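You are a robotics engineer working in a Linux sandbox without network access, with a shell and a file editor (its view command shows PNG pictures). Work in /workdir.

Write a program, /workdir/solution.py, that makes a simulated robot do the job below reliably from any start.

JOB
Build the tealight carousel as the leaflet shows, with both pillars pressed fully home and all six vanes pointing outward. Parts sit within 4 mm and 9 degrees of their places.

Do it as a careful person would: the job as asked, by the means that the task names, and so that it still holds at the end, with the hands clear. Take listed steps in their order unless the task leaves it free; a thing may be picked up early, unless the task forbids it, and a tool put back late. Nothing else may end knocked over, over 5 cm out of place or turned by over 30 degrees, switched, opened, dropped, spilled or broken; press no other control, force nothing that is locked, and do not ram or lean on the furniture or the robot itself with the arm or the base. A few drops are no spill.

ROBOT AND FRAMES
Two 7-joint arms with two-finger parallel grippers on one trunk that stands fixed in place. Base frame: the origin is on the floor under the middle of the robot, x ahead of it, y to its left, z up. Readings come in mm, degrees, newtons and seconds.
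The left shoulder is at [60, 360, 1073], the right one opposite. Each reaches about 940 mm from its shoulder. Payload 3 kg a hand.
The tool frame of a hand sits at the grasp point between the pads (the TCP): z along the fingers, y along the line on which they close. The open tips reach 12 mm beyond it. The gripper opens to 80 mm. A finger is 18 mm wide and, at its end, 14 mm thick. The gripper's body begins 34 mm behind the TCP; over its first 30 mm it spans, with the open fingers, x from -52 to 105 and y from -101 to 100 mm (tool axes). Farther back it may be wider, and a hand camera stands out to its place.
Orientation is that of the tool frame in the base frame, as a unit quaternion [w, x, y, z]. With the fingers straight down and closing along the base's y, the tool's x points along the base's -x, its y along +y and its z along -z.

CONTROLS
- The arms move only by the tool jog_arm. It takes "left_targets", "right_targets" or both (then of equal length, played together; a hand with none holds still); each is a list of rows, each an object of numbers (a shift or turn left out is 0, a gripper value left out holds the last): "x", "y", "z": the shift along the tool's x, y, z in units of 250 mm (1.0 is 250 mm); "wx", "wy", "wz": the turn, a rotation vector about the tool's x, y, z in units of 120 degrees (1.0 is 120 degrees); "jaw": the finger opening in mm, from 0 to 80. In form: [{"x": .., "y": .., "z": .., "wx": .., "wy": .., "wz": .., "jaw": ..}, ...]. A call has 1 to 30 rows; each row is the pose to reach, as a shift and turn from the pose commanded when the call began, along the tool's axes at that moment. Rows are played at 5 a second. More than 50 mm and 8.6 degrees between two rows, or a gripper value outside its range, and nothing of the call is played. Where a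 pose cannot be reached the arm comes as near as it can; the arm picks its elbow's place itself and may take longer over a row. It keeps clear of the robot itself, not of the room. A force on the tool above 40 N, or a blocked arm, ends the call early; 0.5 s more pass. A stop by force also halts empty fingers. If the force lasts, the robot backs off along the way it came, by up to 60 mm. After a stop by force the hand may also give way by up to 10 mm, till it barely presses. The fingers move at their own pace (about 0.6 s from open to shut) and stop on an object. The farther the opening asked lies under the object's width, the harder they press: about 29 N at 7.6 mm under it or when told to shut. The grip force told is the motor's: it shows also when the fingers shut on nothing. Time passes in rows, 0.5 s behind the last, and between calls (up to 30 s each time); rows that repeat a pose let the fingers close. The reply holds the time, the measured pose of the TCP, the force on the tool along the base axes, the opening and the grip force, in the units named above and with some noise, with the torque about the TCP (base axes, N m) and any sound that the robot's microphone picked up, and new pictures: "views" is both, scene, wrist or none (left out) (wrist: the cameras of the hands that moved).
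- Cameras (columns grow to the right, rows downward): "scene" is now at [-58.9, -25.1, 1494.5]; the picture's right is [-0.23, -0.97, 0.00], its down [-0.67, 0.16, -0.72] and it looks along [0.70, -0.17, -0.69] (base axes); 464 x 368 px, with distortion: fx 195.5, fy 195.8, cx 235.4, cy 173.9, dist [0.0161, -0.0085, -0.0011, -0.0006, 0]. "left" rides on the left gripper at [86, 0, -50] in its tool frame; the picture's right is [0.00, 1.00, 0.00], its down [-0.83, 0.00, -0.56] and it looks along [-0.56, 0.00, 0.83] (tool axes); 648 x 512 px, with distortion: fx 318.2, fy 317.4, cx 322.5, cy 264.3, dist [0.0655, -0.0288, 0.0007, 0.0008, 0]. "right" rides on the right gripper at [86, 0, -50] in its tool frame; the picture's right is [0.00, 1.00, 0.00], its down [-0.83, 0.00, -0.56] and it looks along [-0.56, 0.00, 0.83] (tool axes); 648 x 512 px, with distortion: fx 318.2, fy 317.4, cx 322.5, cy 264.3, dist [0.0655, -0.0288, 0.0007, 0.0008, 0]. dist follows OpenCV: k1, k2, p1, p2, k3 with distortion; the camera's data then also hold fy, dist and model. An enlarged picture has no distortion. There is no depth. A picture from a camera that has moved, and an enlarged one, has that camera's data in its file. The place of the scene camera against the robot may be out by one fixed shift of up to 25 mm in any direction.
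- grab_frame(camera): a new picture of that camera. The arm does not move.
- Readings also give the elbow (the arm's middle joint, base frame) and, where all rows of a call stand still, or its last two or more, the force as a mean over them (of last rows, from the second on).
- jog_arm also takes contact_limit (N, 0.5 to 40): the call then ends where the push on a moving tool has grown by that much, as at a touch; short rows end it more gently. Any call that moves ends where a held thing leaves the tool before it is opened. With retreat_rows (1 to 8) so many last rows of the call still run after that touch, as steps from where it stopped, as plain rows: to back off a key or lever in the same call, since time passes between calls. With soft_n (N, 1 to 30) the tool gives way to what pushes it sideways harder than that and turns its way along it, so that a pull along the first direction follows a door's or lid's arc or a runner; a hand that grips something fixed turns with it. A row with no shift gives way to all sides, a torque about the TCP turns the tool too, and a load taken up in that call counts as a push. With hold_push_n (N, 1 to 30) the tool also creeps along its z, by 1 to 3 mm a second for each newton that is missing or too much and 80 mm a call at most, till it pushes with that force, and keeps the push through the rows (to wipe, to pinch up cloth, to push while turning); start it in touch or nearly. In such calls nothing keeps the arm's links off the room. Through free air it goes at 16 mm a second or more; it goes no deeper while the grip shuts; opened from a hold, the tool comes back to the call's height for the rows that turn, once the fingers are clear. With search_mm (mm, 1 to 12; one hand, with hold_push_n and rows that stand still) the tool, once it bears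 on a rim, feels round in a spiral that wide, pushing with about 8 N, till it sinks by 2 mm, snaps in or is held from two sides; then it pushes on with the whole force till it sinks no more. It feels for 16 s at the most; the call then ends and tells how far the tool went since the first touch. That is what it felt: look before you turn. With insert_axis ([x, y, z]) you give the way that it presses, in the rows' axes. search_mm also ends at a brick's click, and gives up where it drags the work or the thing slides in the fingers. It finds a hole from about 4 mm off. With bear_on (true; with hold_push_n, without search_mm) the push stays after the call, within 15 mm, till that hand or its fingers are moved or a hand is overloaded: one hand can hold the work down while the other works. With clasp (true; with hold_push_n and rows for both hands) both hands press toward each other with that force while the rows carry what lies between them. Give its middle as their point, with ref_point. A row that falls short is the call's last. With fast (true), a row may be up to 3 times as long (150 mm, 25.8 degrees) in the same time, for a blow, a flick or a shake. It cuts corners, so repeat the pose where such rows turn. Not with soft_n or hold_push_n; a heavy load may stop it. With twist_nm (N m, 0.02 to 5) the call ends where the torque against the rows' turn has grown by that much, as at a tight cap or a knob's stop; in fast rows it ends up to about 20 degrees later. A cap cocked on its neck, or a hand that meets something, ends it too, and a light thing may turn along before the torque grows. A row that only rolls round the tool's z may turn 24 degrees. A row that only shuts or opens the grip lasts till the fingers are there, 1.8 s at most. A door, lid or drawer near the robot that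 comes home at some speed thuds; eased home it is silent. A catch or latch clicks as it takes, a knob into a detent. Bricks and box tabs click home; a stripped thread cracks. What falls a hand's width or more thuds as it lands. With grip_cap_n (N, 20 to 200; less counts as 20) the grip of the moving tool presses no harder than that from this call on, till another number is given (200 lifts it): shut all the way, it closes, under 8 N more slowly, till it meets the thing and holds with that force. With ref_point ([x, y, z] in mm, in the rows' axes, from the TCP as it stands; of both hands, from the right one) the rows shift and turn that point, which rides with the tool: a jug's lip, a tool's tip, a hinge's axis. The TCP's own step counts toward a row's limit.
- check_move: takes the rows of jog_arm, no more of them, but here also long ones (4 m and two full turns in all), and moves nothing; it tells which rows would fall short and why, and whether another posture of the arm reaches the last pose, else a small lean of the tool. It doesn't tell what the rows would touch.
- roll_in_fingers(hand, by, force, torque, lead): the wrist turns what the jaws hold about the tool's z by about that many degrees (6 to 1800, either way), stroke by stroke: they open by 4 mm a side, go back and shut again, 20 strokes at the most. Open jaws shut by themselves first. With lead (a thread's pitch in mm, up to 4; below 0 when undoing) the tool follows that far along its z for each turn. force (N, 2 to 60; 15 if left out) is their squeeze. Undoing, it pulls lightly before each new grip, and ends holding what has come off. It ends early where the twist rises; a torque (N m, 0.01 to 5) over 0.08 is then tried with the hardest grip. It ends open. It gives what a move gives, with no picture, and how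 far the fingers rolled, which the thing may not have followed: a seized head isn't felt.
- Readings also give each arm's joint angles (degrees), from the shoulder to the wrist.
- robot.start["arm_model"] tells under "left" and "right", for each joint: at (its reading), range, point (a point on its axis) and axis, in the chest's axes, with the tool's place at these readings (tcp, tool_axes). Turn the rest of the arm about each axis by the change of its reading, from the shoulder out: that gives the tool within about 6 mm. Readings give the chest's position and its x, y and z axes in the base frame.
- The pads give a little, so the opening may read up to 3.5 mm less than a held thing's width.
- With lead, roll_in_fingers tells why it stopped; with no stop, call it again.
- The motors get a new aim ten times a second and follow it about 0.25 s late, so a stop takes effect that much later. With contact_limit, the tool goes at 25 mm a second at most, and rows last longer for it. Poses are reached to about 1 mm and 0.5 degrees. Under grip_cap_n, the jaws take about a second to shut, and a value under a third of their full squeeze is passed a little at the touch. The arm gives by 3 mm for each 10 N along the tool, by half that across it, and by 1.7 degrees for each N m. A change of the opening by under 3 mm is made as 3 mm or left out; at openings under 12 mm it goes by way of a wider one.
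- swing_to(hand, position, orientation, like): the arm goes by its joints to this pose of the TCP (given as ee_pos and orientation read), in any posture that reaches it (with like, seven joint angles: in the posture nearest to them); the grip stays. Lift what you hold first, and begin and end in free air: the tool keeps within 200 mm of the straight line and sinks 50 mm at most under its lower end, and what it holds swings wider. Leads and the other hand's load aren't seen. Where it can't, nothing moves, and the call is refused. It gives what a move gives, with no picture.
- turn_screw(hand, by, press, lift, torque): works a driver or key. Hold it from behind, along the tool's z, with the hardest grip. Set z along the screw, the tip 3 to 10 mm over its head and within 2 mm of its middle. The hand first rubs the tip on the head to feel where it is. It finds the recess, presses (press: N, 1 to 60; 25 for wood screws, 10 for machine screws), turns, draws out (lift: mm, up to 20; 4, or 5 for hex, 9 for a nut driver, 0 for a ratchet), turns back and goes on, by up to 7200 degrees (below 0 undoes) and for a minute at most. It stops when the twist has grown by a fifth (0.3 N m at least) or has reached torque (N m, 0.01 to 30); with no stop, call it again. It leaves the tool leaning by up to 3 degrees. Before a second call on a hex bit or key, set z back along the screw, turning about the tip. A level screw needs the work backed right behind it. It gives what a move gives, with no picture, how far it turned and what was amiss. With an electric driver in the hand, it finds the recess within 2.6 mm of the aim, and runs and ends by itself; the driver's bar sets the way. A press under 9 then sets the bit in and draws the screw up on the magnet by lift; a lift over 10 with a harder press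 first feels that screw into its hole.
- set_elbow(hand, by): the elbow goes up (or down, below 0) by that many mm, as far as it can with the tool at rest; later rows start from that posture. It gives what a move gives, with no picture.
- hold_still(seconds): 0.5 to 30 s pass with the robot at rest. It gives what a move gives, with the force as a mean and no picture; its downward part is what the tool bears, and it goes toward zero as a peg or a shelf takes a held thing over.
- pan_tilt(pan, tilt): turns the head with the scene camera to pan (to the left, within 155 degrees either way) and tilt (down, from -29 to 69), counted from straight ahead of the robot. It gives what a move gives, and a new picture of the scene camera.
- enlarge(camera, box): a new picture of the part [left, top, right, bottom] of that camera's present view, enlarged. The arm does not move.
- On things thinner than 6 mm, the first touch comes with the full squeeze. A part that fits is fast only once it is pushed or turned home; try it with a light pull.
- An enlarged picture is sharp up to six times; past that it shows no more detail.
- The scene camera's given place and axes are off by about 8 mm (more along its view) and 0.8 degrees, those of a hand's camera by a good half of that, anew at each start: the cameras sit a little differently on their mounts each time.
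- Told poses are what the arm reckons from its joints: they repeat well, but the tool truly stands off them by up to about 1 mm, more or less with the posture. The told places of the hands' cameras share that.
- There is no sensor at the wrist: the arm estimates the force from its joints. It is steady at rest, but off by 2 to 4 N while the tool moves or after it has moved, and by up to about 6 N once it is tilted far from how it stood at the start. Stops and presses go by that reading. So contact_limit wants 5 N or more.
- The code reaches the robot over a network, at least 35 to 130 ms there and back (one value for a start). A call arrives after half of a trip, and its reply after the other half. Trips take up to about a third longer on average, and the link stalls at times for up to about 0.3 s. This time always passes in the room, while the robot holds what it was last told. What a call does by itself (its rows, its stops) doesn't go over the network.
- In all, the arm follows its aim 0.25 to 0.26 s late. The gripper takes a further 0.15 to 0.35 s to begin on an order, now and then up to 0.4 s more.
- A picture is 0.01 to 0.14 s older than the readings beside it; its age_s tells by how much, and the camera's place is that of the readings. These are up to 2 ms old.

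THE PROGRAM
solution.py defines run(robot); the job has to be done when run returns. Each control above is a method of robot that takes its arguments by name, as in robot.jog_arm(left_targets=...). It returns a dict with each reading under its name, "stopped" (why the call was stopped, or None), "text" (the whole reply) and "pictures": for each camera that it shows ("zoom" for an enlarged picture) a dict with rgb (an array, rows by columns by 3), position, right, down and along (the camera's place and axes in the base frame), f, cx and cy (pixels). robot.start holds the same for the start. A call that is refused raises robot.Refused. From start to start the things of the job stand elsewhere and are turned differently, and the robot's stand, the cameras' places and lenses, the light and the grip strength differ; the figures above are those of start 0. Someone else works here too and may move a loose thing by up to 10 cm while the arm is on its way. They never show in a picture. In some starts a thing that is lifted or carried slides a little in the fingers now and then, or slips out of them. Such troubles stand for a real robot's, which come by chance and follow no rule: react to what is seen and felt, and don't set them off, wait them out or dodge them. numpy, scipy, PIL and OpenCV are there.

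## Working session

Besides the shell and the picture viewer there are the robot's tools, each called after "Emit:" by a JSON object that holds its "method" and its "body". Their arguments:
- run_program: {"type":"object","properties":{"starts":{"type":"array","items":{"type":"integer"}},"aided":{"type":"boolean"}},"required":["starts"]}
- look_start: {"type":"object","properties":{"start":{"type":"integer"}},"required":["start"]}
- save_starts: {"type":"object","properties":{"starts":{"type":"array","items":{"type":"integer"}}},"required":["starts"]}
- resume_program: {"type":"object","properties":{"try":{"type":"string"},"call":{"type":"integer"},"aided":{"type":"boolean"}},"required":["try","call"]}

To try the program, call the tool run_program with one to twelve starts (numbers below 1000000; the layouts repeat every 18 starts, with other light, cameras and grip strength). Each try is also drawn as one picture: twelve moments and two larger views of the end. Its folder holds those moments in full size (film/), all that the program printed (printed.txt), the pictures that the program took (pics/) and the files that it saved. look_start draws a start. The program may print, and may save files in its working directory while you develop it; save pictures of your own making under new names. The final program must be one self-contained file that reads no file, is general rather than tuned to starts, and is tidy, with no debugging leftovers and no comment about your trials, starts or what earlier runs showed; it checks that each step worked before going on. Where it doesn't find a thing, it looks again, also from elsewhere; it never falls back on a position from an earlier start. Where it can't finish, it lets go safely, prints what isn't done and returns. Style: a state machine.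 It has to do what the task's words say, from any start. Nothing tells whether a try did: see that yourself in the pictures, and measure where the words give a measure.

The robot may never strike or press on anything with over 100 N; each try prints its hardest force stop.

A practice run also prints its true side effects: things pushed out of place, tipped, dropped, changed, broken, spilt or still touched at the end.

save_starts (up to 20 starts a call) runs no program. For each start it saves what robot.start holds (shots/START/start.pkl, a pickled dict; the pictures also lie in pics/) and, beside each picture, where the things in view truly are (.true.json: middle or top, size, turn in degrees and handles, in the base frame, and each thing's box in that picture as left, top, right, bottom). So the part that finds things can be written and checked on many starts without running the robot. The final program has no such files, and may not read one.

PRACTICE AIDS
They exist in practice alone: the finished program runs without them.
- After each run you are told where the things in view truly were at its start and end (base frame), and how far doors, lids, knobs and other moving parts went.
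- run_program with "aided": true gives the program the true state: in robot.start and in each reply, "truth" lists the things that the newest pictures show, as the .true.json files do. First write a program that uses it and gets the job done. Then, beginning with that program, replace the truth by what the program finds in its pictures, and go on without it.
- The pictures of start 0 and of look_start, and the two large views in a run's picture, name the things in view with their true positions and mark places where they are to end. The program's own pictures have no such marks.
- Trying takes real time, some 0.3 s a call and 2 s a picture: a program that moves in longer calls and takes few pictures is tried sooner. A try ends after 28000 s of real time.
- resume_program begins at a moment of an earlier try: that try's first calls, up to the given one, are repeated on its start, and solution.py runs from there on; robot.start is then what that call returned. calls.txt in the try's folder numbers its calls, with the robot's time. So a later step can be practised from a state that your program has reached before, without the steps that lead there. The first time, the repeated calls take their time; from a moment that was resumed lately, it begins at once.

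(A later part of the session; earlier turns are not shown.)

```bash
cd /workdir; ls; ls dev runs; cat dev/lib0.py
```

```text
dev
pics
runs
shots
solution.py
start0
surv
tab.py
dev:
ba.py
bal.py
e1.py
e2.py
e3.py
e4.py
e5.py
e6.py
kin.py
lib0.py
meas.py
mont.py
t1.py
t2.py

runs:
002_start1
003_start0
004_start0
005_start0
006_start0
006_start1
006_start2
006_start3
006_start4
006_start5
006_start6
006_start7
006_start8
007_start10
007_start11
007_start12
007_start13
007_start14
007_start15
007_start16
007_start17
007_start9
008_start0
009_start0
import numpy as np, pickle, cv2, time
from scipy.spatial.transform import Rotation as Rot
DOWN=np.array([[-1.,0,0],[0,1,0],[0,0,-1]])
def Rz(d): return Rot.from_euler('z',d,degrees=True).as_matrix()
def Ry(d): return Rot.from_euler('y',d,degrees=True).as_matrix()
def Rx(d): return Rot.from_euler('x',d,degrees=True).as_matrix()
def q2R(q): return Rot.from_quat([q[1],q[2],q[3],q[0]]).as_matrix()
def R2q(R):
    q=Rot.from_matrix(R).as_quat(); return [float(q[3]),float(q[0]),float(q[1]),float(q[2])]
CAMP=np.array([86.,0,-50]); CAMR=np.array([[0,1,0],[-0.828,0,-0.5607],[-0.5607,0,0.828]]).T
class Bot:
    def __init__(s,robot):
        s.r=robot; s.last=robot.start; s.n=0
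        s.cmd={h:(np.array(robot.start[h+'_ee_pos']),q2R(robot.start[h+'_orientation'])) for h in('left','right')}
    def pose(s,h): return np.array(s.last[h+'_ee_pos']),q2R(s.last[h+'_orientation'])
    def move(s,h,p,R=None,jaw=None,step=40,astep=8,**kw):
        p=np.array(p,float)
        while True:
            p0,R0=s.pose(h)
            R1=R0 if R is None else R
            d=R0.T@(p-p0); w=Rot.from_matrix(R0.T@R1).as_rotvec(degrees=True)
            n=int(max(1,np.ceil(np.linalg.norm(d)/step),np.ceil(np.linalg.norm(w)/astep)))
            rows=[]
            for i in range(1,min(n,30)+1):
                f=i/n
                r=dict(zip('xyz',(d*f/250).tolist())); r.update(zip(('wx','wy','wz'),(w*f/120).tolist()))
                if jaw is not None: r['jaw']=jaw
                rows.append(r)
            s.last=s.r.jog_arm(**{h+'_targets':rows},**kw)
            if n<=30 or s.last['stopped']: break
        p1,R2=s.pose(h)
        e=np.linalg.norm(p1-p); a=np.degrees(Rot.from_matrix(R2.T@R1).magnitude())
        if e>2 or a>1 or s.last['stopped']: print('move',h,p.round(1),'err',(p1-p).round(1),round(a,1),s.last['stopped'])
        return s.last
    def campose(s,eye,at,roll=0,upside=True):
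        al=np.array(at,float)-np.array(eye,float); al/=np.linalg.norm(al)
        ri=Rz(roll)@np.array([0,1.,0]); ri-=al*(ri@al); ri/=np.linalg.norm(ri)
        dn=np.cross(al,ri)
        R=np.c_[ri,dn,al]@CAMR.T
        R=Rot.from_matrix(R).as_matrix()
        return np.array(eye)-R@CAMP,R
    def grab(s,cam,name=None):
        r=s.r.grab_frame(camera=cam); p=r['pictures'][cam]
        if name: pickle.dump(r,open(name+'.pkl','wb'))
        return p
    def zoom(s,cam,box,name=None):
        r=s.r.enlarge(camera=cam,box=[int(b) for b in box]); p=r['pictures']['zoom']
        if name: pickle.dump(r,open(name+'.pkl','wb'))
        return p
def camof(b,h):
    p,R=b.pose(h); return p+R@CAMP,R@CAMR
def zoom_at(b,h,P,size,name=None):
    c,R=camof(b,h); v=R.T@(np.array(P,float)-c); pic=b.r.start['pictures'][h]
    x=v[:2]/v[2]; r2=x@x; k=1+pic['dist'][0]*r2+pic['dist'][1]*r2*r2
    u=x*k*pic['f']+[pic['cx'],pic['cy']]; w=max(54,size/2/v[2]*pic['f']); hh=w*512/648
    u=np.clip(u,[w,hh],[648-w,512-hh])
    r=b.r.enlarge(camera=h,box=[int(u[0]-w),int(u[1]-hh),int(u[0]+w),int(u[1]+hh)])
    p=r['pictures']['zoom']; p['ee']=b.pose(h); p['hand']=h; p['q']=b.last[h+'_joint angles']
    if name: pickle.dump(p,open(name+'.pkl','wb'))
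    return p
def look(b,h,at,dist,az,el,roll=0):
    """az: heading of the view (0 = ahead), el: degrees below the horizon"""
    a,e=np.radians([az,el]); al=np.array([np.cos(e)*np.cos(a),np.cos(e)*np.sin(a),-np.sin(e)])
    ri=np.array([-np.sin(a),np.cos(a),0]); dn=np.cross(al,ri)
    R=Rot.from_matrix(np.c_[ri,dn,al]@Rz(roll)@CAMR.T).as_matrix()
    p=np.array(at)-dist*al-R@CAMP
    b.move(h,p,R)
    b.last=b.r.hold_still(seconds=0.5)
def shot(b,h,name):
    p=b.r.grab_frame(camera=h)['pictures'][h]; p['ee']=b.pose(h); p['hand']=h; p['q']=b.last[h+'_joint angles']
    p['other']=b.pose('left' if h=='right' else 'right')
    pickle.dump(p,open(name+'.pkl','wb')); return p
def settle(b): b.last=b.r.hold_still(seconds=0.5)
```

```bash
cd /workdir; cat dev/kin.py; cat dev/meas.py; cat dev/mont.py; cat tab.py; cat dev/e6.py; ls runs/009_start0 runs/008_start0
```

```text
import numpy as np
from scipy.spatial.transform import Rotation as Rot
def rot(a,t):
    K=np.array([[0,-a[2],a[1]],[a[2],0,-a[0]],[-a[1],a[0],0]]); return np.eye(3)+np.sin(t)*K+(1-np.cos(t))*K@K
class Kin:
    def __init__(s,start,h):
        m=start['arm_model'][h]; c=np.array(start['chest position'])
        s.q0=np.radians(m['at']); s.lim=np.radians(m['range']); s.p=np.array(m['point'])+c
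        s.a=np.array(m['axis']); s.a/=np.linalg.norm(s.a,axis=1)[:,None]
        s.tcp=np.array(m['tcp'])+c; s.R=Rot.from_matrix(np.array(m['tool_axes']).T).as_matrix()
    def fk(s,q):
        R=np.eye(3); t=np.zeros(3); P=[];A=[]
        for i in range(7):
            P.append(R@s.p[i]+t); A.append(R@s.a[i])
            r=rot(s.a[i],q[i]-s.q0[i]); t=t+R@(s.p[i]-r@s.p[i]); R=R@r
        return R@s.tcp+t,R@s.R,np.array(P),np.array(A)
    def ik(s,p,R,q=None,it=80,margin=np.radians(3)):
        q=s.q0.copy() if q is None else q.copy()
        for k in range(it):
            x,Q,P,A=s.fk(q)
            e=np.r_[p-x,300*Rot.from_matrix(R@Q.T).as_rotvec()]
            n=np.linalg.norm(e)
            if n<0.3: break
            if n>100: e*=100/n
            J=np.r_[np.cross(A,x-P).T,300*A.T]
            q=np.clip(q+J.T@np.linalg.solve(J@J.T+100*np.eye(6),e),s.lim[:,0]+margin,s.lim[:,1]-margin)
        return q,n
import sys; sys.path.insert(0,'/workdir/dev')
from lib0 import *; from mont import mont
CAMR=Rot.from_matrix(CAMR).as_matrix()
DX={'right':np.array([4.049, 2.329, -7.294, -0.255, -0.121, -0.647]),'left':np.array([3.978, 2.259, -5.319, 0.317, -0.181, 0.733])}
def load(n): return pickle.load(open('/workdir/'+n+'.pkl','rb'))
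def cam(p,dx=None):
    dx=DX[p['hand']] if dx is None else dx
    e,E=p['ee']; R=np.c_[p['right'],p['down'],p['along']]; c=e+E@CAMP+R@dx[:3]
    return c,R@Rot.from_rotvec(dx[3:6],degrees=True).as_matrix()
def proj(p,P,dx=None):
    c,R=cam(p,dx); v=(P-c)@R; x=v[...,:2]/v[...,2:]
    if 'dist' in p:
        r2=(x*x).sum(-1,keepdims=True); x=x*(1+p['dist'][0]*r2+p['dist'][1]*r2*r2); return x*[p['f'],p['fy']]+[p['cx'],p['cy']]
    return x*p['f']+[p['cx'],p['cy']]
def rect(p,o,u,v,ur,vr,sc,grid=5,gain=1.3):
    a=np.arange(ur[0],ur[1],1/sc); b=np.arange(vr[1],vr[0],-1/sc)
    P=np.array(o,float)+a[None,:,None]*np.array(u,float)+b[:,None,None]*np.array(v,float)
    q=proj(p,P).astype('f4'); im=cv2.remap(p['rgb'][...,::-1].copy(),q[...,0],q[...,1],cv2.INTER_CUBIC)
    im=np.clip(im*gain,0,255).astype('u1'); ov=im.copy()
    for x in np.arange(np.ceil(ur[0]/grid)*grid,ur[1],grid):
        X=int(round((x-ur[0])*sc)); cv2.line(ov,(X,0),(X,im.shape[0]),(255,255,0),1)
        if x%(2*grid)==0: cv2.putText(im,'%g'%x,(X+2,12),0,0.4,(0,255,255),1);cv2.putText(ov,'%g'%x,(X+2,12),0,0.4,(0,255,255),1)
    for y in np.arange(np.ceil(vr[0]/grid)*grid,vr[1],grid):
        Y=int(round((vr[1]-y)*sc)); cv2.line(ov,(0,Y),(im.shape[1],Y),(255,255,0),1)
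        if y%(2*grid)==0: cv2.putText(im,'%g'%y,(2,Y-2),0,0.4,(0,255,255),1);cv2.putText(ov,'%g'%y,(2,Y-2),0,0.4,(0,255,255),1)
    return cv2.addWeighted(im,0.7,ov,0.3,0)
def side(p,o,ur,vr,sc,grid=5):
    c,_=cam(p); d=np.array(o,float)-c; d[2]=0; d/=np.linalg.norm(d)
    return rect(p,o,[d[1],-d[0],0],[0,0,1],ur,vr,sc,grid)
import sys,pickle,cv2,numpy as np
def mont(ims,cols,out,sc=1):
    h=max(i.shape[0] for i in ims); w=max(i.shape[1] for i in ims)
    ims=[cv2.copyMakeBorder(i,0,h-i.shape[0],0,w-i.shape[1],cv2.BORDER_CONSTANT) for i in ims]
    while len(ims)%cols: ims.append(np.zeros_like(ims[0]))
    m=np.vstack([np.hstack(ims[i:i+cols]) for i in range(0,len(ims),cols)])
    cv2.imwrite(out,cv2.resize(m,None,fx=sc,fy=sc,interpolation=cv2.INTER_AREA))
if __name__=='__main__':
    d=sys.argv[1]; cols=int(sys.argv[2]); sc=float(sys.argv[3]); ims=[]
    for n in sys.argv[4:]:
        if n.endswith('.png') or n.endswith('.jpg'): im=cv2.imread(d+'/'+n)
        else: im=pickle.load(open(f'{d}/{n}.pkl','rb'))['rgb'][::-1,::-1,::-1].copy()
        cv2.putText(im,n[-24:],(5,20),0,0.6,(0,255,255),2); ims.append(im)
    mont(ims,cols,'pics/m.png',sc)
import json,glob,pickle
for s in range(18):
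    seen={}
    for f in glob.glob(f'shots/{s}/pics/*.true.json'):
        for t in json.load(open(f))['things']:
            seen[(t['name'],tuple(t['centre']))]=t
    st=pickle.load(open(f'shots/{s}/start.pkl','rb'))
    print('--- start',s,'L',st['left_ee_pos'],'R',st['right_ee_pos'],'chest',st['chest position'],st['head pan, tilt'])
    for k in sorted(seen):
        t=seen[k]; print('   %-17s'%t['name'],t['centre'],'yaw',t['yaw'],'tilt',t['tilt'],t['size'] if s==0 or t['name'] not in ('vane','scented tealight','finial','fir tree') else '', {a:b for a,b in t.items() if a not in('name','centre','yaw','tilt','size','box','foot_top_z')} or '')
def show(b,name,c,size,yaws=(0,90),jaw=None):
    P=np.array([560,-200,1020.])
    for j,yaw in enumerate(yaws):
        b.move('right',P,Rz(yaw)@DOWN); settle(b)
        for k,(cc,s) in enumerate(zip(c,size)):
            p=zoom_at(b,'left',P+Rz(yaw)@np.array(cc),s); p['other']=b.pose('right'); pickle.dump(p,open(f'{name}{j}_{k}.pkl','wb'))
def grip(b,w):
    b.last=b.r.jog_arm(right_targets=[{'jaw':w}]); print('grip',b.last['right_width'],b.last['right_gripper_force'])
def st(b): print(b.last['t'],b.last['right_ee_pos'],b.last['right_ft_force'],b.last['right_width'],b.last['right_gripper_force'],b.last['stopped'])

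def rel(b,rows,**kw):
    b.last=b.r.jog_arm(right_targets=rows,**kw); return np.array(b.last['right_ee_pos'])
def run(robot):
    b=Bot(robot)
    b.move('left',[560,200,1050],Rz(-90)@DOWN)
    look(b,'left',[560,-200,960],330,-90,0)
    b.move('right',[750,-300,950],DOWN); settle(b); p0=b.pose('right')[0]
    print('null',[(rel(b,[{}])-p0).round(1).tolist() for i in range(6)])
    print('down',[(rel(b,[{'z':2/250}])-p0+[0,0,2*i+2]).round(1).tolist() for i in range(10)])
    p0=p0-[0,0,20]
    print('down3rows',[(rel(b,[{'z':2/250}]*4)-p0+[0,0,2*i+2]).round(1).tolist() for i in range(6)])
    p0=p0-[0,0,12]
    print('side',[(rel(b,[{'y':0.3/250}])-p0).round(1).tolist() for i in range(10)])
    p0=p0+[0,3,0]
    print('limit',[(rel(b,[{'z':5/250}],contact_limit=6)-p0+[0,0,5*i+5]).round(1).tolist() for i in range(6)])
    b.move('right',[689,-100,1000],DOWN,jaw=50);b.move('right',[689,-25,1000]); b.move('right',[689,-25,890]); shot(b,'right','p_pre'); grip(b,0)
    b.move('right',[689,-25,930],step=10); st(b)
    b.move('right',[680,-120,1000])
    show(b,'pil',[[0,0,-60],[0,0,0],[0,0,-125]],[240,80,80],yaws=(0,90))
    b.move('right',[796.1,-325.9,960],DOWN);
    b.move('right',[796.1,-325.9,915]); st(b)
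    shot(b,'right','p_above'); zoom_at(b,'right',[796.1,-325.9,775],60,'p_above2')
    for z in range(18):
        rel(b,[{'z':2/250}]); print(b.last['right_ee_pos'],b.last['right_ft_force'],b.last['stopped'] or '', b.last.get('sound',''))
        if b.last['stopped']: break
    print([k for k in b.last if k[:4] not in ('left','righ')])
    zoom_at(b,'right',[796.1,-325.9,775],60,'p_in')
    grip(b,50); b.move('right',[796.1,-325.9,1000])
    look(b,'right',[796,-326,800],250,0,15); zoom_at(b,'right',[796.1,-325.9,775],60,'p_in2'); zoom_at(b,'right',[796.1,-325.9,840],240,'p_in3')
runs/008_start0:
calls.txt
film
film.png
p_above.pkl
p_above2.pkl
p_in.pkl
p_pre.pkl
pics
pil0_0.pkl
pil0_1.pkl
pil0_2.pkl
pil1_0.pkl
pil1_1.pkl
pil1_2.pkl
printed.txt
solution.py
tt0.pkl
tt1.pkl
tt2.pkl
tt3.pkl
v_held.pkl
v_pre.pkl
vane0_0.pkl
vane1_0.pkl
vane2_0.pkl
vane_t.pkl
vane_u.pkl

runs/009_start0:
calls.txt
film
film.png
p_above.pkl
p_above2.pkl
p_in.pkl
p_in2.pkl
p_in3.pkl
p_pre.pkl
pics
pil0_0.pkl
pil0_1.pkl
pil0_2.pkl
pil1_0.pkl
pil1_1.pkl
pil1_2.pkl
printed.txt
solution.py
```

```bash
cd /workdir; python3 dev/mont.py runs/009_start0 3 0.8 pil0_0 pil0_1 pil0_2 p_above2 p_in2 p_in3; python3 tab.py | head -60
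```

```text
--- start 0 L [478.9, 75.3, 1043.6] R [512.4, -337.0, 1028.6] chest [0.1, 0.0, 1073.1] [-13.5, 43.6]
   carousel base     [802.0, -254.0, 755.0] yaw -94.0 tilt 0 [198.0, 198.0, 30.0] 
   cross beam        [600.0, -245.0, 745.0] yaw -90.0 tilt 0 [172.0, 22.0, 10.0] 
   finial            [647.0, -279.0, 753.0] yaw 134.0 tilt 0 [18.0, 18.0, 26.0] 
   finial            [659.0, -461.0, 753.0] yaw 107.0 tilt 0 [18.0, 18.0, 26.0] 
   fir tree          [688.0, 31.0, 772.0] yaw -124.0 tilt 0 [27.0, 27.0, 64.0] 
   fir tree          [854.0, 57.0, 772.0] yaw 159.0 tilt 0 [27.0, 27.0, 64.0] 
   rotor hub         [615.0, 105.0, 760.0] yaw -40.0 tilt 0 [57.0, 57.0, 40.0] 
   scented tealight  [593.0, -102.0, 748.0] yaw 77.0 tilt 0 [38.0, 38.0, 16.0] 
   scented tealight  [675.0, -94.0, 748.0] yaw 69.0 tilt 0 [38.0, 38.0, 16.0] 
   scented tealight  [701.0, 109.0, 748.0] yaw 33.0 tilt 0 [38.0, 38.0, 16.0] 
   scented tealight  [748.0, 41.0, 748.0] yaw 115.0 tilt 0 [38.0, 38.0, 16.0] 
   turntable         [873.0, -137.0, 833.0] yaw -87.0 tilt 29 [87.0, 87.0, 210.0] 
   vane              [648.0, -203.0, 750.0] yaw 65.0 tilt 83 [94.0, 34.0, 29.0] 
   vane              [724.0, -570.0, 750.0] yaw -18.0 tilt 83 [94.0, 34.0, 29.0] 
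   vane              [724.0, -454.0, 764.0] yaw -90.0 tilt 3 [94.0, 34.0, 29.0] 
   vane              [776.0, -454.0, 764.0] yaw -90.0 tilt 3 [94.0, 34.0, 29.0] 
--- start 1 L [578.6, 19.4, 1078.7] R [437.2, -389.6, 991.9] chest [-0.1, -0.1, 1072.8] [-12.1, 43.0]
   carousel base     [816.0, -241.0, 755.0] yaw -92.0 tilt 0 [198.0, 198.0, 30.0] 
   cross beam        [590.0, -228.0, 745.0] yaw -96.0 tilt 0 [172.0, 22.0, 10.0] 
   finial            [676.0, -194.0, 753.0] yaw 128.0 tilt 0  
   finial            [728.0, -371.0, 753.0] yaw -12.0 tilt 0  
   fir tree          [715.0, -101.0, 772.0] yaw -178.0 tilt 0  
   fir tree          [787.0, 105.0, 772.0] yaw 104.0 tilt 0  
   rotor hub         [678.0, 43.0, 760.0] yaw 94.0 tilt 0 [57.0, 57.0, 40.0] 
   scented tealight  [594.0, 126.0, 748.0] yaw 168.0 tilt 0  
   scented tealight  [605.0, -87.0, 748.0] yaw -11.0 tilt 0  
   scented tealight  [656.0, -326.0, 748.0] yaw -99.0 tilt 0  
   scented tealight  [895.0, -98.0, 748.0] yaw -179.0 tilt 0  
   turntable         [851.0, 61.0, 833.0] yaw 45.0 tilt 29 [87.0, 87.0, 210.0] 
   vane              [572.0, -453.0, 746.0] yaw -104.0 tilt 30  
   vane              [672.0, -453.0, 764.0] yaw -90.0 tilt 4  
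   vane              [724.0, -453.0, 764.0] yaw -90.0 tilt 3  
   vane              [776.0, -453.0, 764.0] yaw -90.0 tilt 3  
--- start 2 L [408.2, 44.7, 1056.3] R [461.7, -415.1, 1038.3] chest [-0.0, 0.0, 1072.8] [-13.3, 42.0]
   carousel base     [818.0, -261.0, 755.0] yaw 83.0 tilt 0 [198.0, 198.0, 30.0] 
   cross beam        [616.0, -236.0, 745.0] yaw -99.0 tilt 0 [172.0, 22.0, 10.0] 
   finial            [563.0, -227.0, 753.0] yaw -26.0 tilt 0  
   finial            [658.0, -348.0, 753.0] yaw 1.0 tilt 0  
   fir tree          [775.0, -93.0, 772.0] yaw -16.0 tilt 0  
   fir tree          [841.0, 38.0, 772.0] yaw -147.0 tilt 0  
   rotor hub         [621.0, 7.0, 760.0] yaw -87.0 tilt 0 [57.0, 57.0, 40.0] 
   scented tealight  [573.0, -88.0, 748.0] yaw 51.0 tilt 0  
   scented tealight  [637.0, 114.0, 748.0] yaw -112.0 tilt 0  
   scented tealight  [648.0, -100.0, 748.0] yaw 48.0 tilt 0  
   scented tealight  [705.0, 44.0, 748.0] yaw -167.0 tilt 0  
   turntable         [863.0, -131.0, 833.0] yaw -169.0 tilt 29 [87.0, 87.0, 210.0] 
   vane              [581.0, -344.0, 750.0] yaw 62.0 tilt 83  
   vane              [672.0, -453.0, 764.0] yaw -90.0 tilt 4  
   vane              [724.0, -453.0, 764.0] yaw -90.0 tilt 3  
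   vane              [776.0, -453.0, 764.0] yaw -90.0 tilt 3  
--- start 3 L [528.1, 28.2, 1025.9] R [520.2, -415.0, 1045.2] chest [0.1, -0.2, 1073.0] [-13.5, 39.3]
   carousel base     [818.0, -257.0, 755.0] yaw -86.0 tilt 0 [198.0, 198.0, 30.0] 
   cross beam        [603.0, -247.0, 745.0] yaw -96.0 tilt 0 [172.0, 22.0, 10.0] 
   finial            [620.0, -377.0, 753.0] yaw -106.0 tilt 0  
   finial            [683.0, -258.0, 753.0] yaw 0.0 tilt 0  
   fir tree          [667.0, 81.0, 772.0] yaw -179.0 tilt 0  
   fir tree          [740.0, 95.0, 772.0] yaw 40.0 tilt 0  
   rotor hub         [617.0, -20.0, 760.0] yaw -118.0 tilt 0 [57.0, 57.0, 40.0] 
   scented tealight  [598.0, -118.0, 748.0] yaw -86.0 tilt 0  Traceback (most recent call last):
  File "/workdir/tab.py", line 10, in <module>
    t=seen[k]; print('   %-17s'%t['name'],t['centre'],'yaw',t['yaw'],'tilt',t['tilt'],t['size'] if s==0 or t['name'] not in ('vane','scented tealight','finial','fir tree') else '', {a:b for a,b in t.items() if a not in('name','centre','yaw','tilt','size','box','foot_top_z')} or '')
               ~~~~~^^^^^^^^^^^^^^^^^^^^^^^^^^^^^^^^^^^^^^^^^^^^^^^^^^^^^^^^^^^^^^^^^^^^^^^^^^^^^^^^^^^^^^^^^^^^^^^^^^^^^^^^^^^^^^^^^^^^^^^^^^^^^^^^^^^^^^^^^^^^^^^^^^^^^^^^^^^^^^^^^^^^^^^^^^^^^^^^^^^^^^^^^^^^^^^^^^^^^^^^^^^^^^^^^^^^^^^^^^^^^^^^^^^^^^^^^^^^^^^^^^^^^^^^^^^^^^^^^^^^^^
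BrokenPipeError: [Errno 32] Broken pipe
```

View /workdir/pics/m.png

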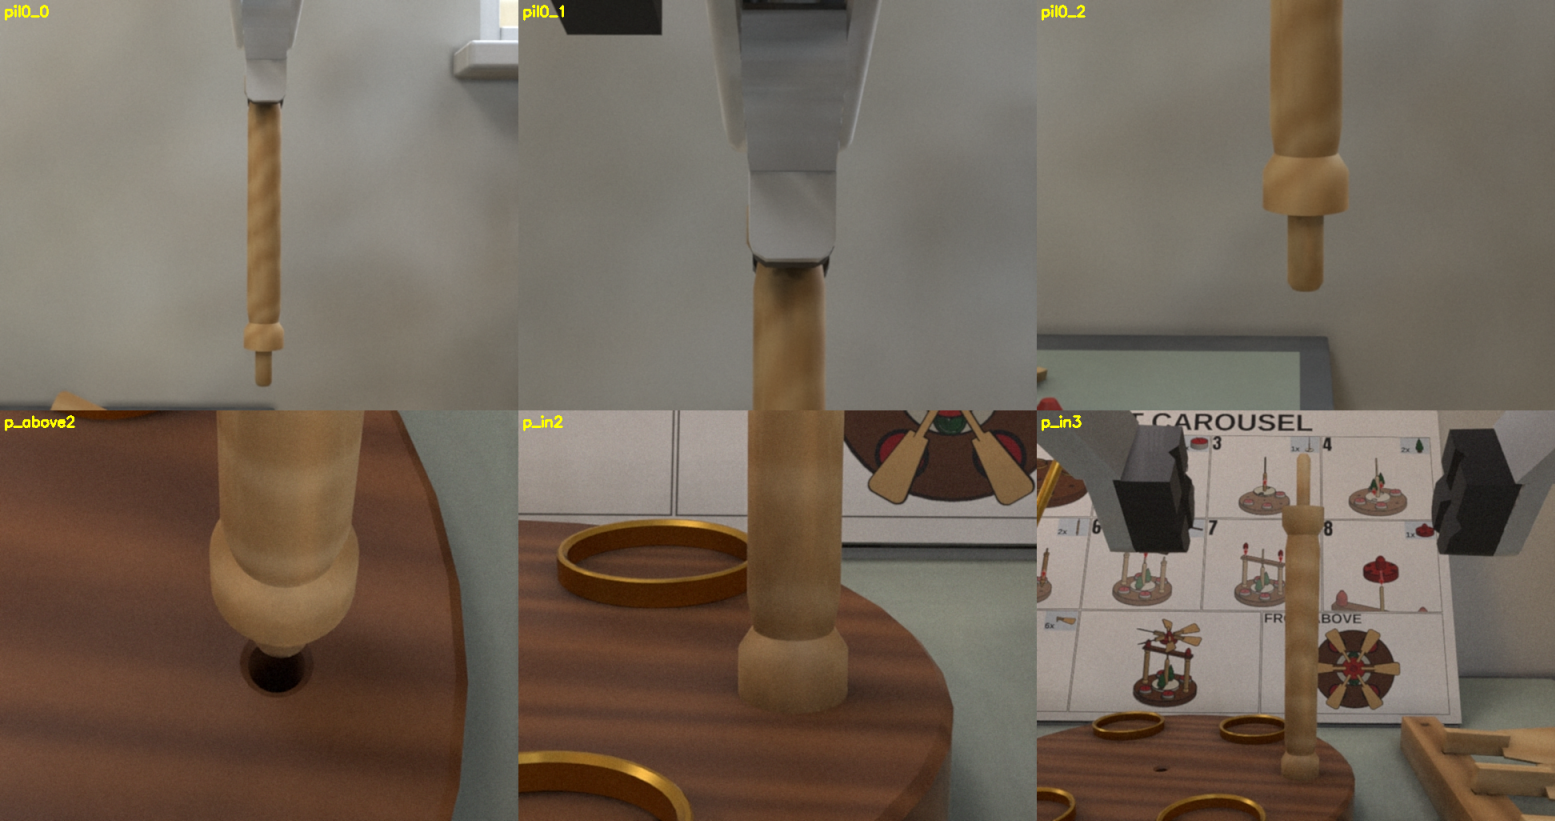

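View /workdir/start0/pics/000_scene.png

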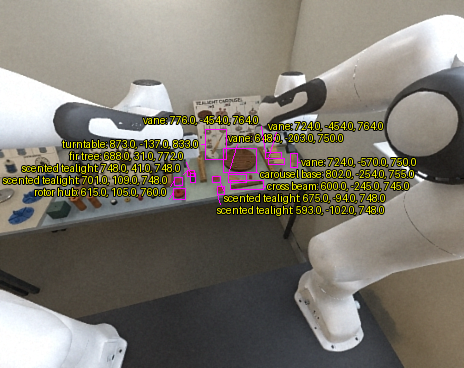

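```bash
cd /workdir; python3 dev/mont.py runs/008_start0 3 0.8 tt0 tt1 tt2 tt3 vane0_0 vane1_0 vane2_0 vane_u vane_t; cp pics/m.png pics/m1.png; python3 dev/mont.py surv/0 3 0.8 s0 s1 s2 s3 s4 s5 s6 s7 s8
```

```text
(no output)
```

View /workdir/pics/m1.png

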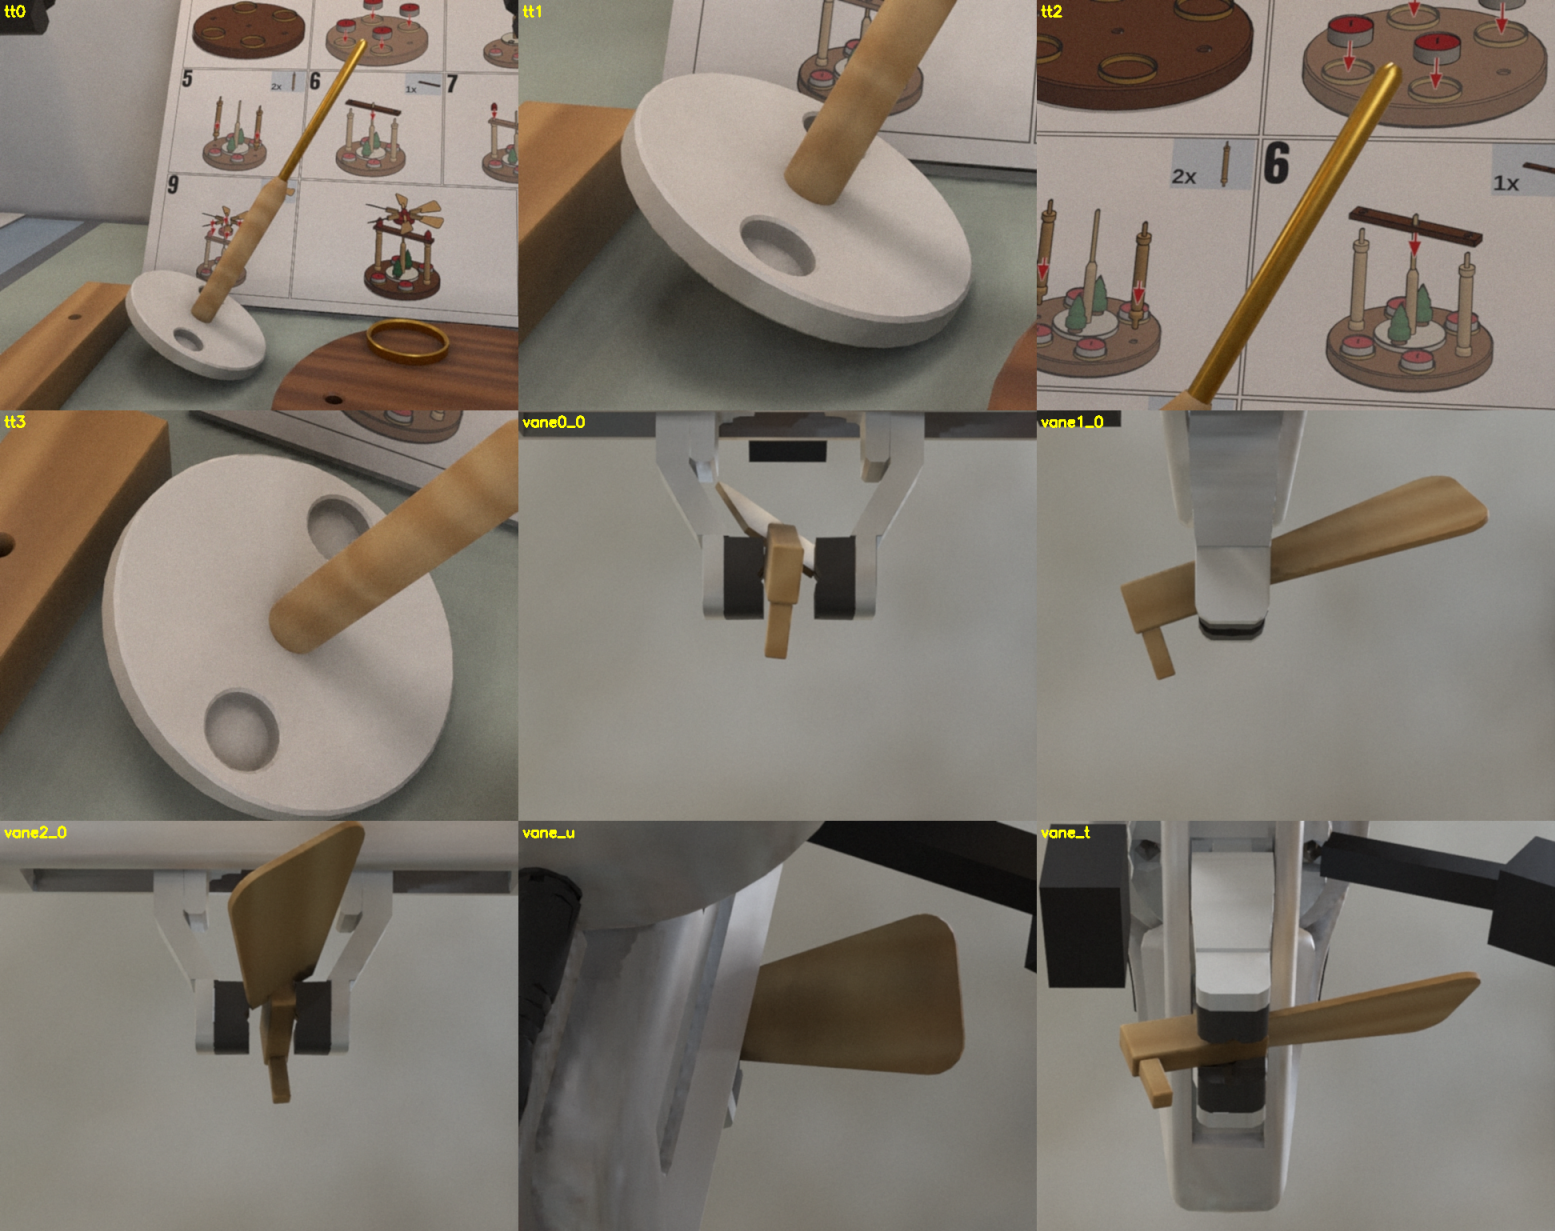

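View /workdir/pics/m.png

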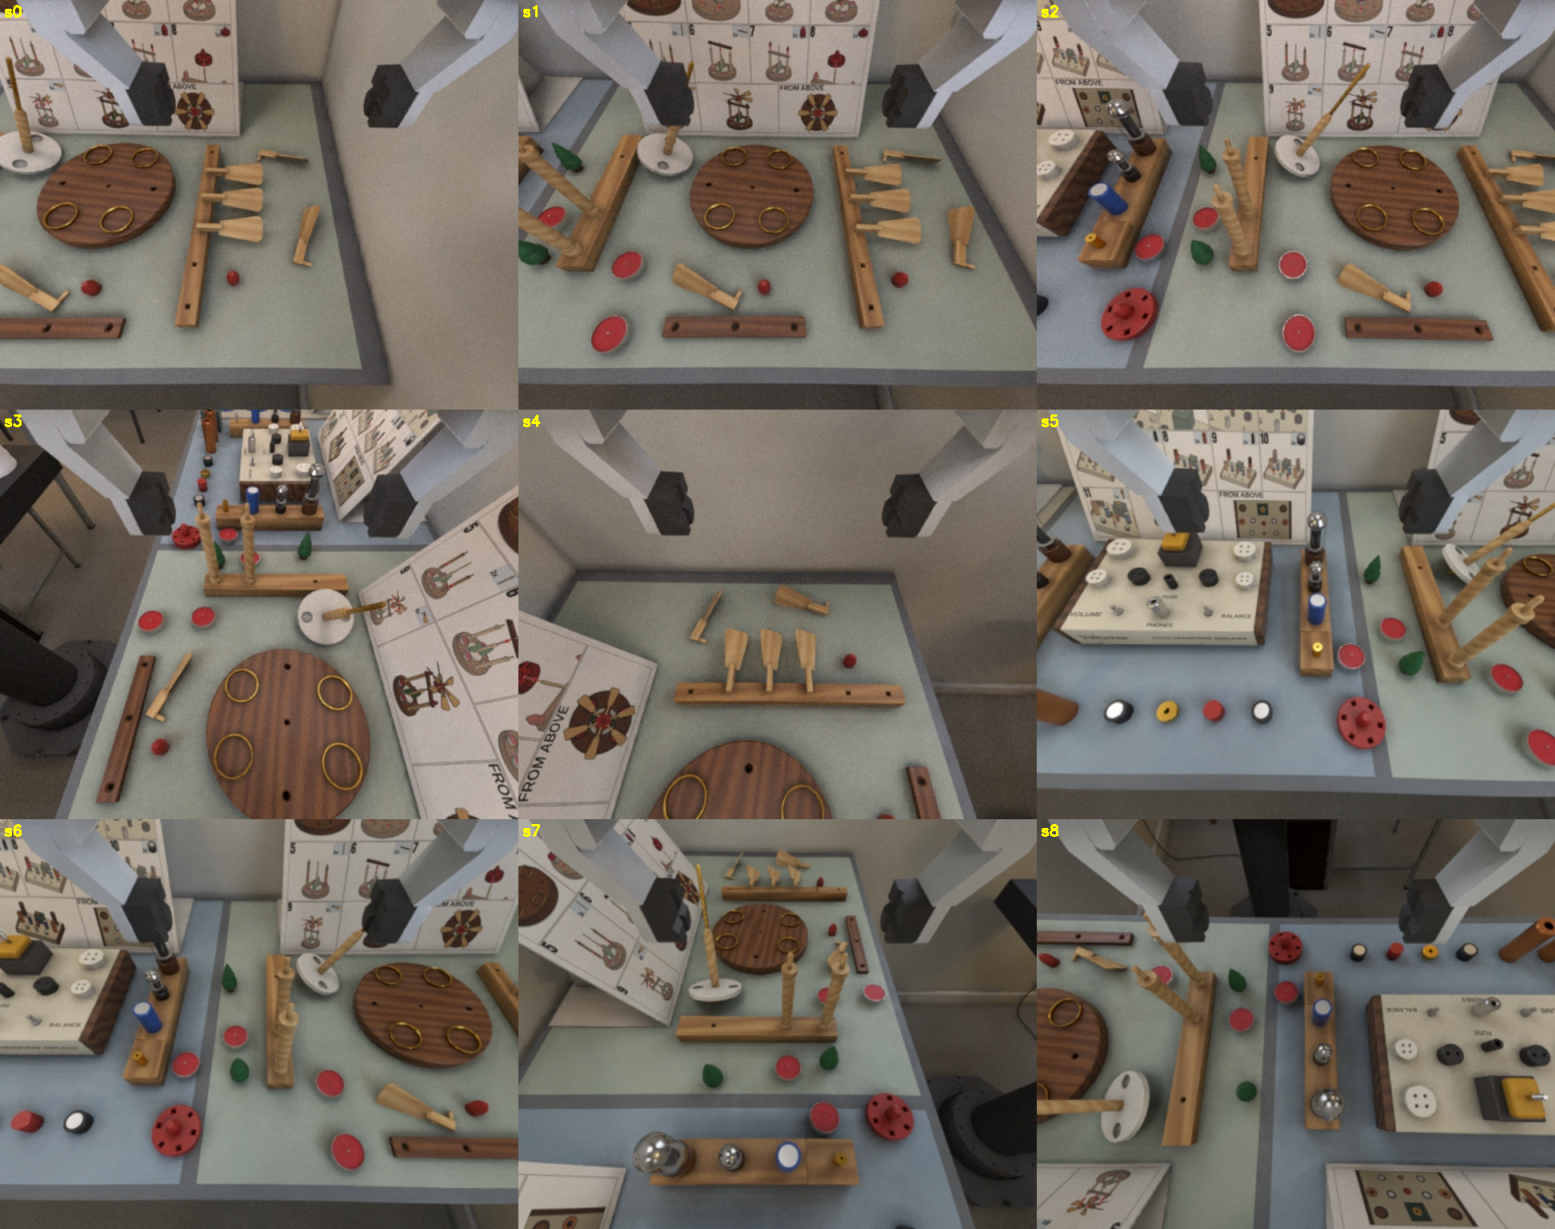

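```bash
cd /workdir; ls runs/005_start0; python3 dev/mont.py runs/005_start0 4 0.6 fing0 fing1 fing2 fing3 fing4 fing5 fing6 fing7 own0 own1 own2 own3 own4 own5 own6 own7
```

```text
calls.txt
film
film.png
fing0.pkl
fing1.pkl
fing2.pkl
fing3.pkl
fing4.pkl
fing5.pkl
fing6.pkl
fing7.pkl
hand0.pkl
hand1.pkl
hand2.pkl
hand3.pkl
hand4.pkl
hand5.pkl
hand6.pkl
hand7.pkl
hub0.pkl
hub1.pkl
hub2.pkl
hub3.pkl
hub4.pkl
hub5.pkl
hub6.pkl
hub7.pkl
hub8.pkl
own0.pkl
own1.pkl
own2.pkl
own3.pkl
own4.pkl
own5.pkl
own6.pkl
own7.pkl
pics
printed.txt
solution.py
wide.pkl
```

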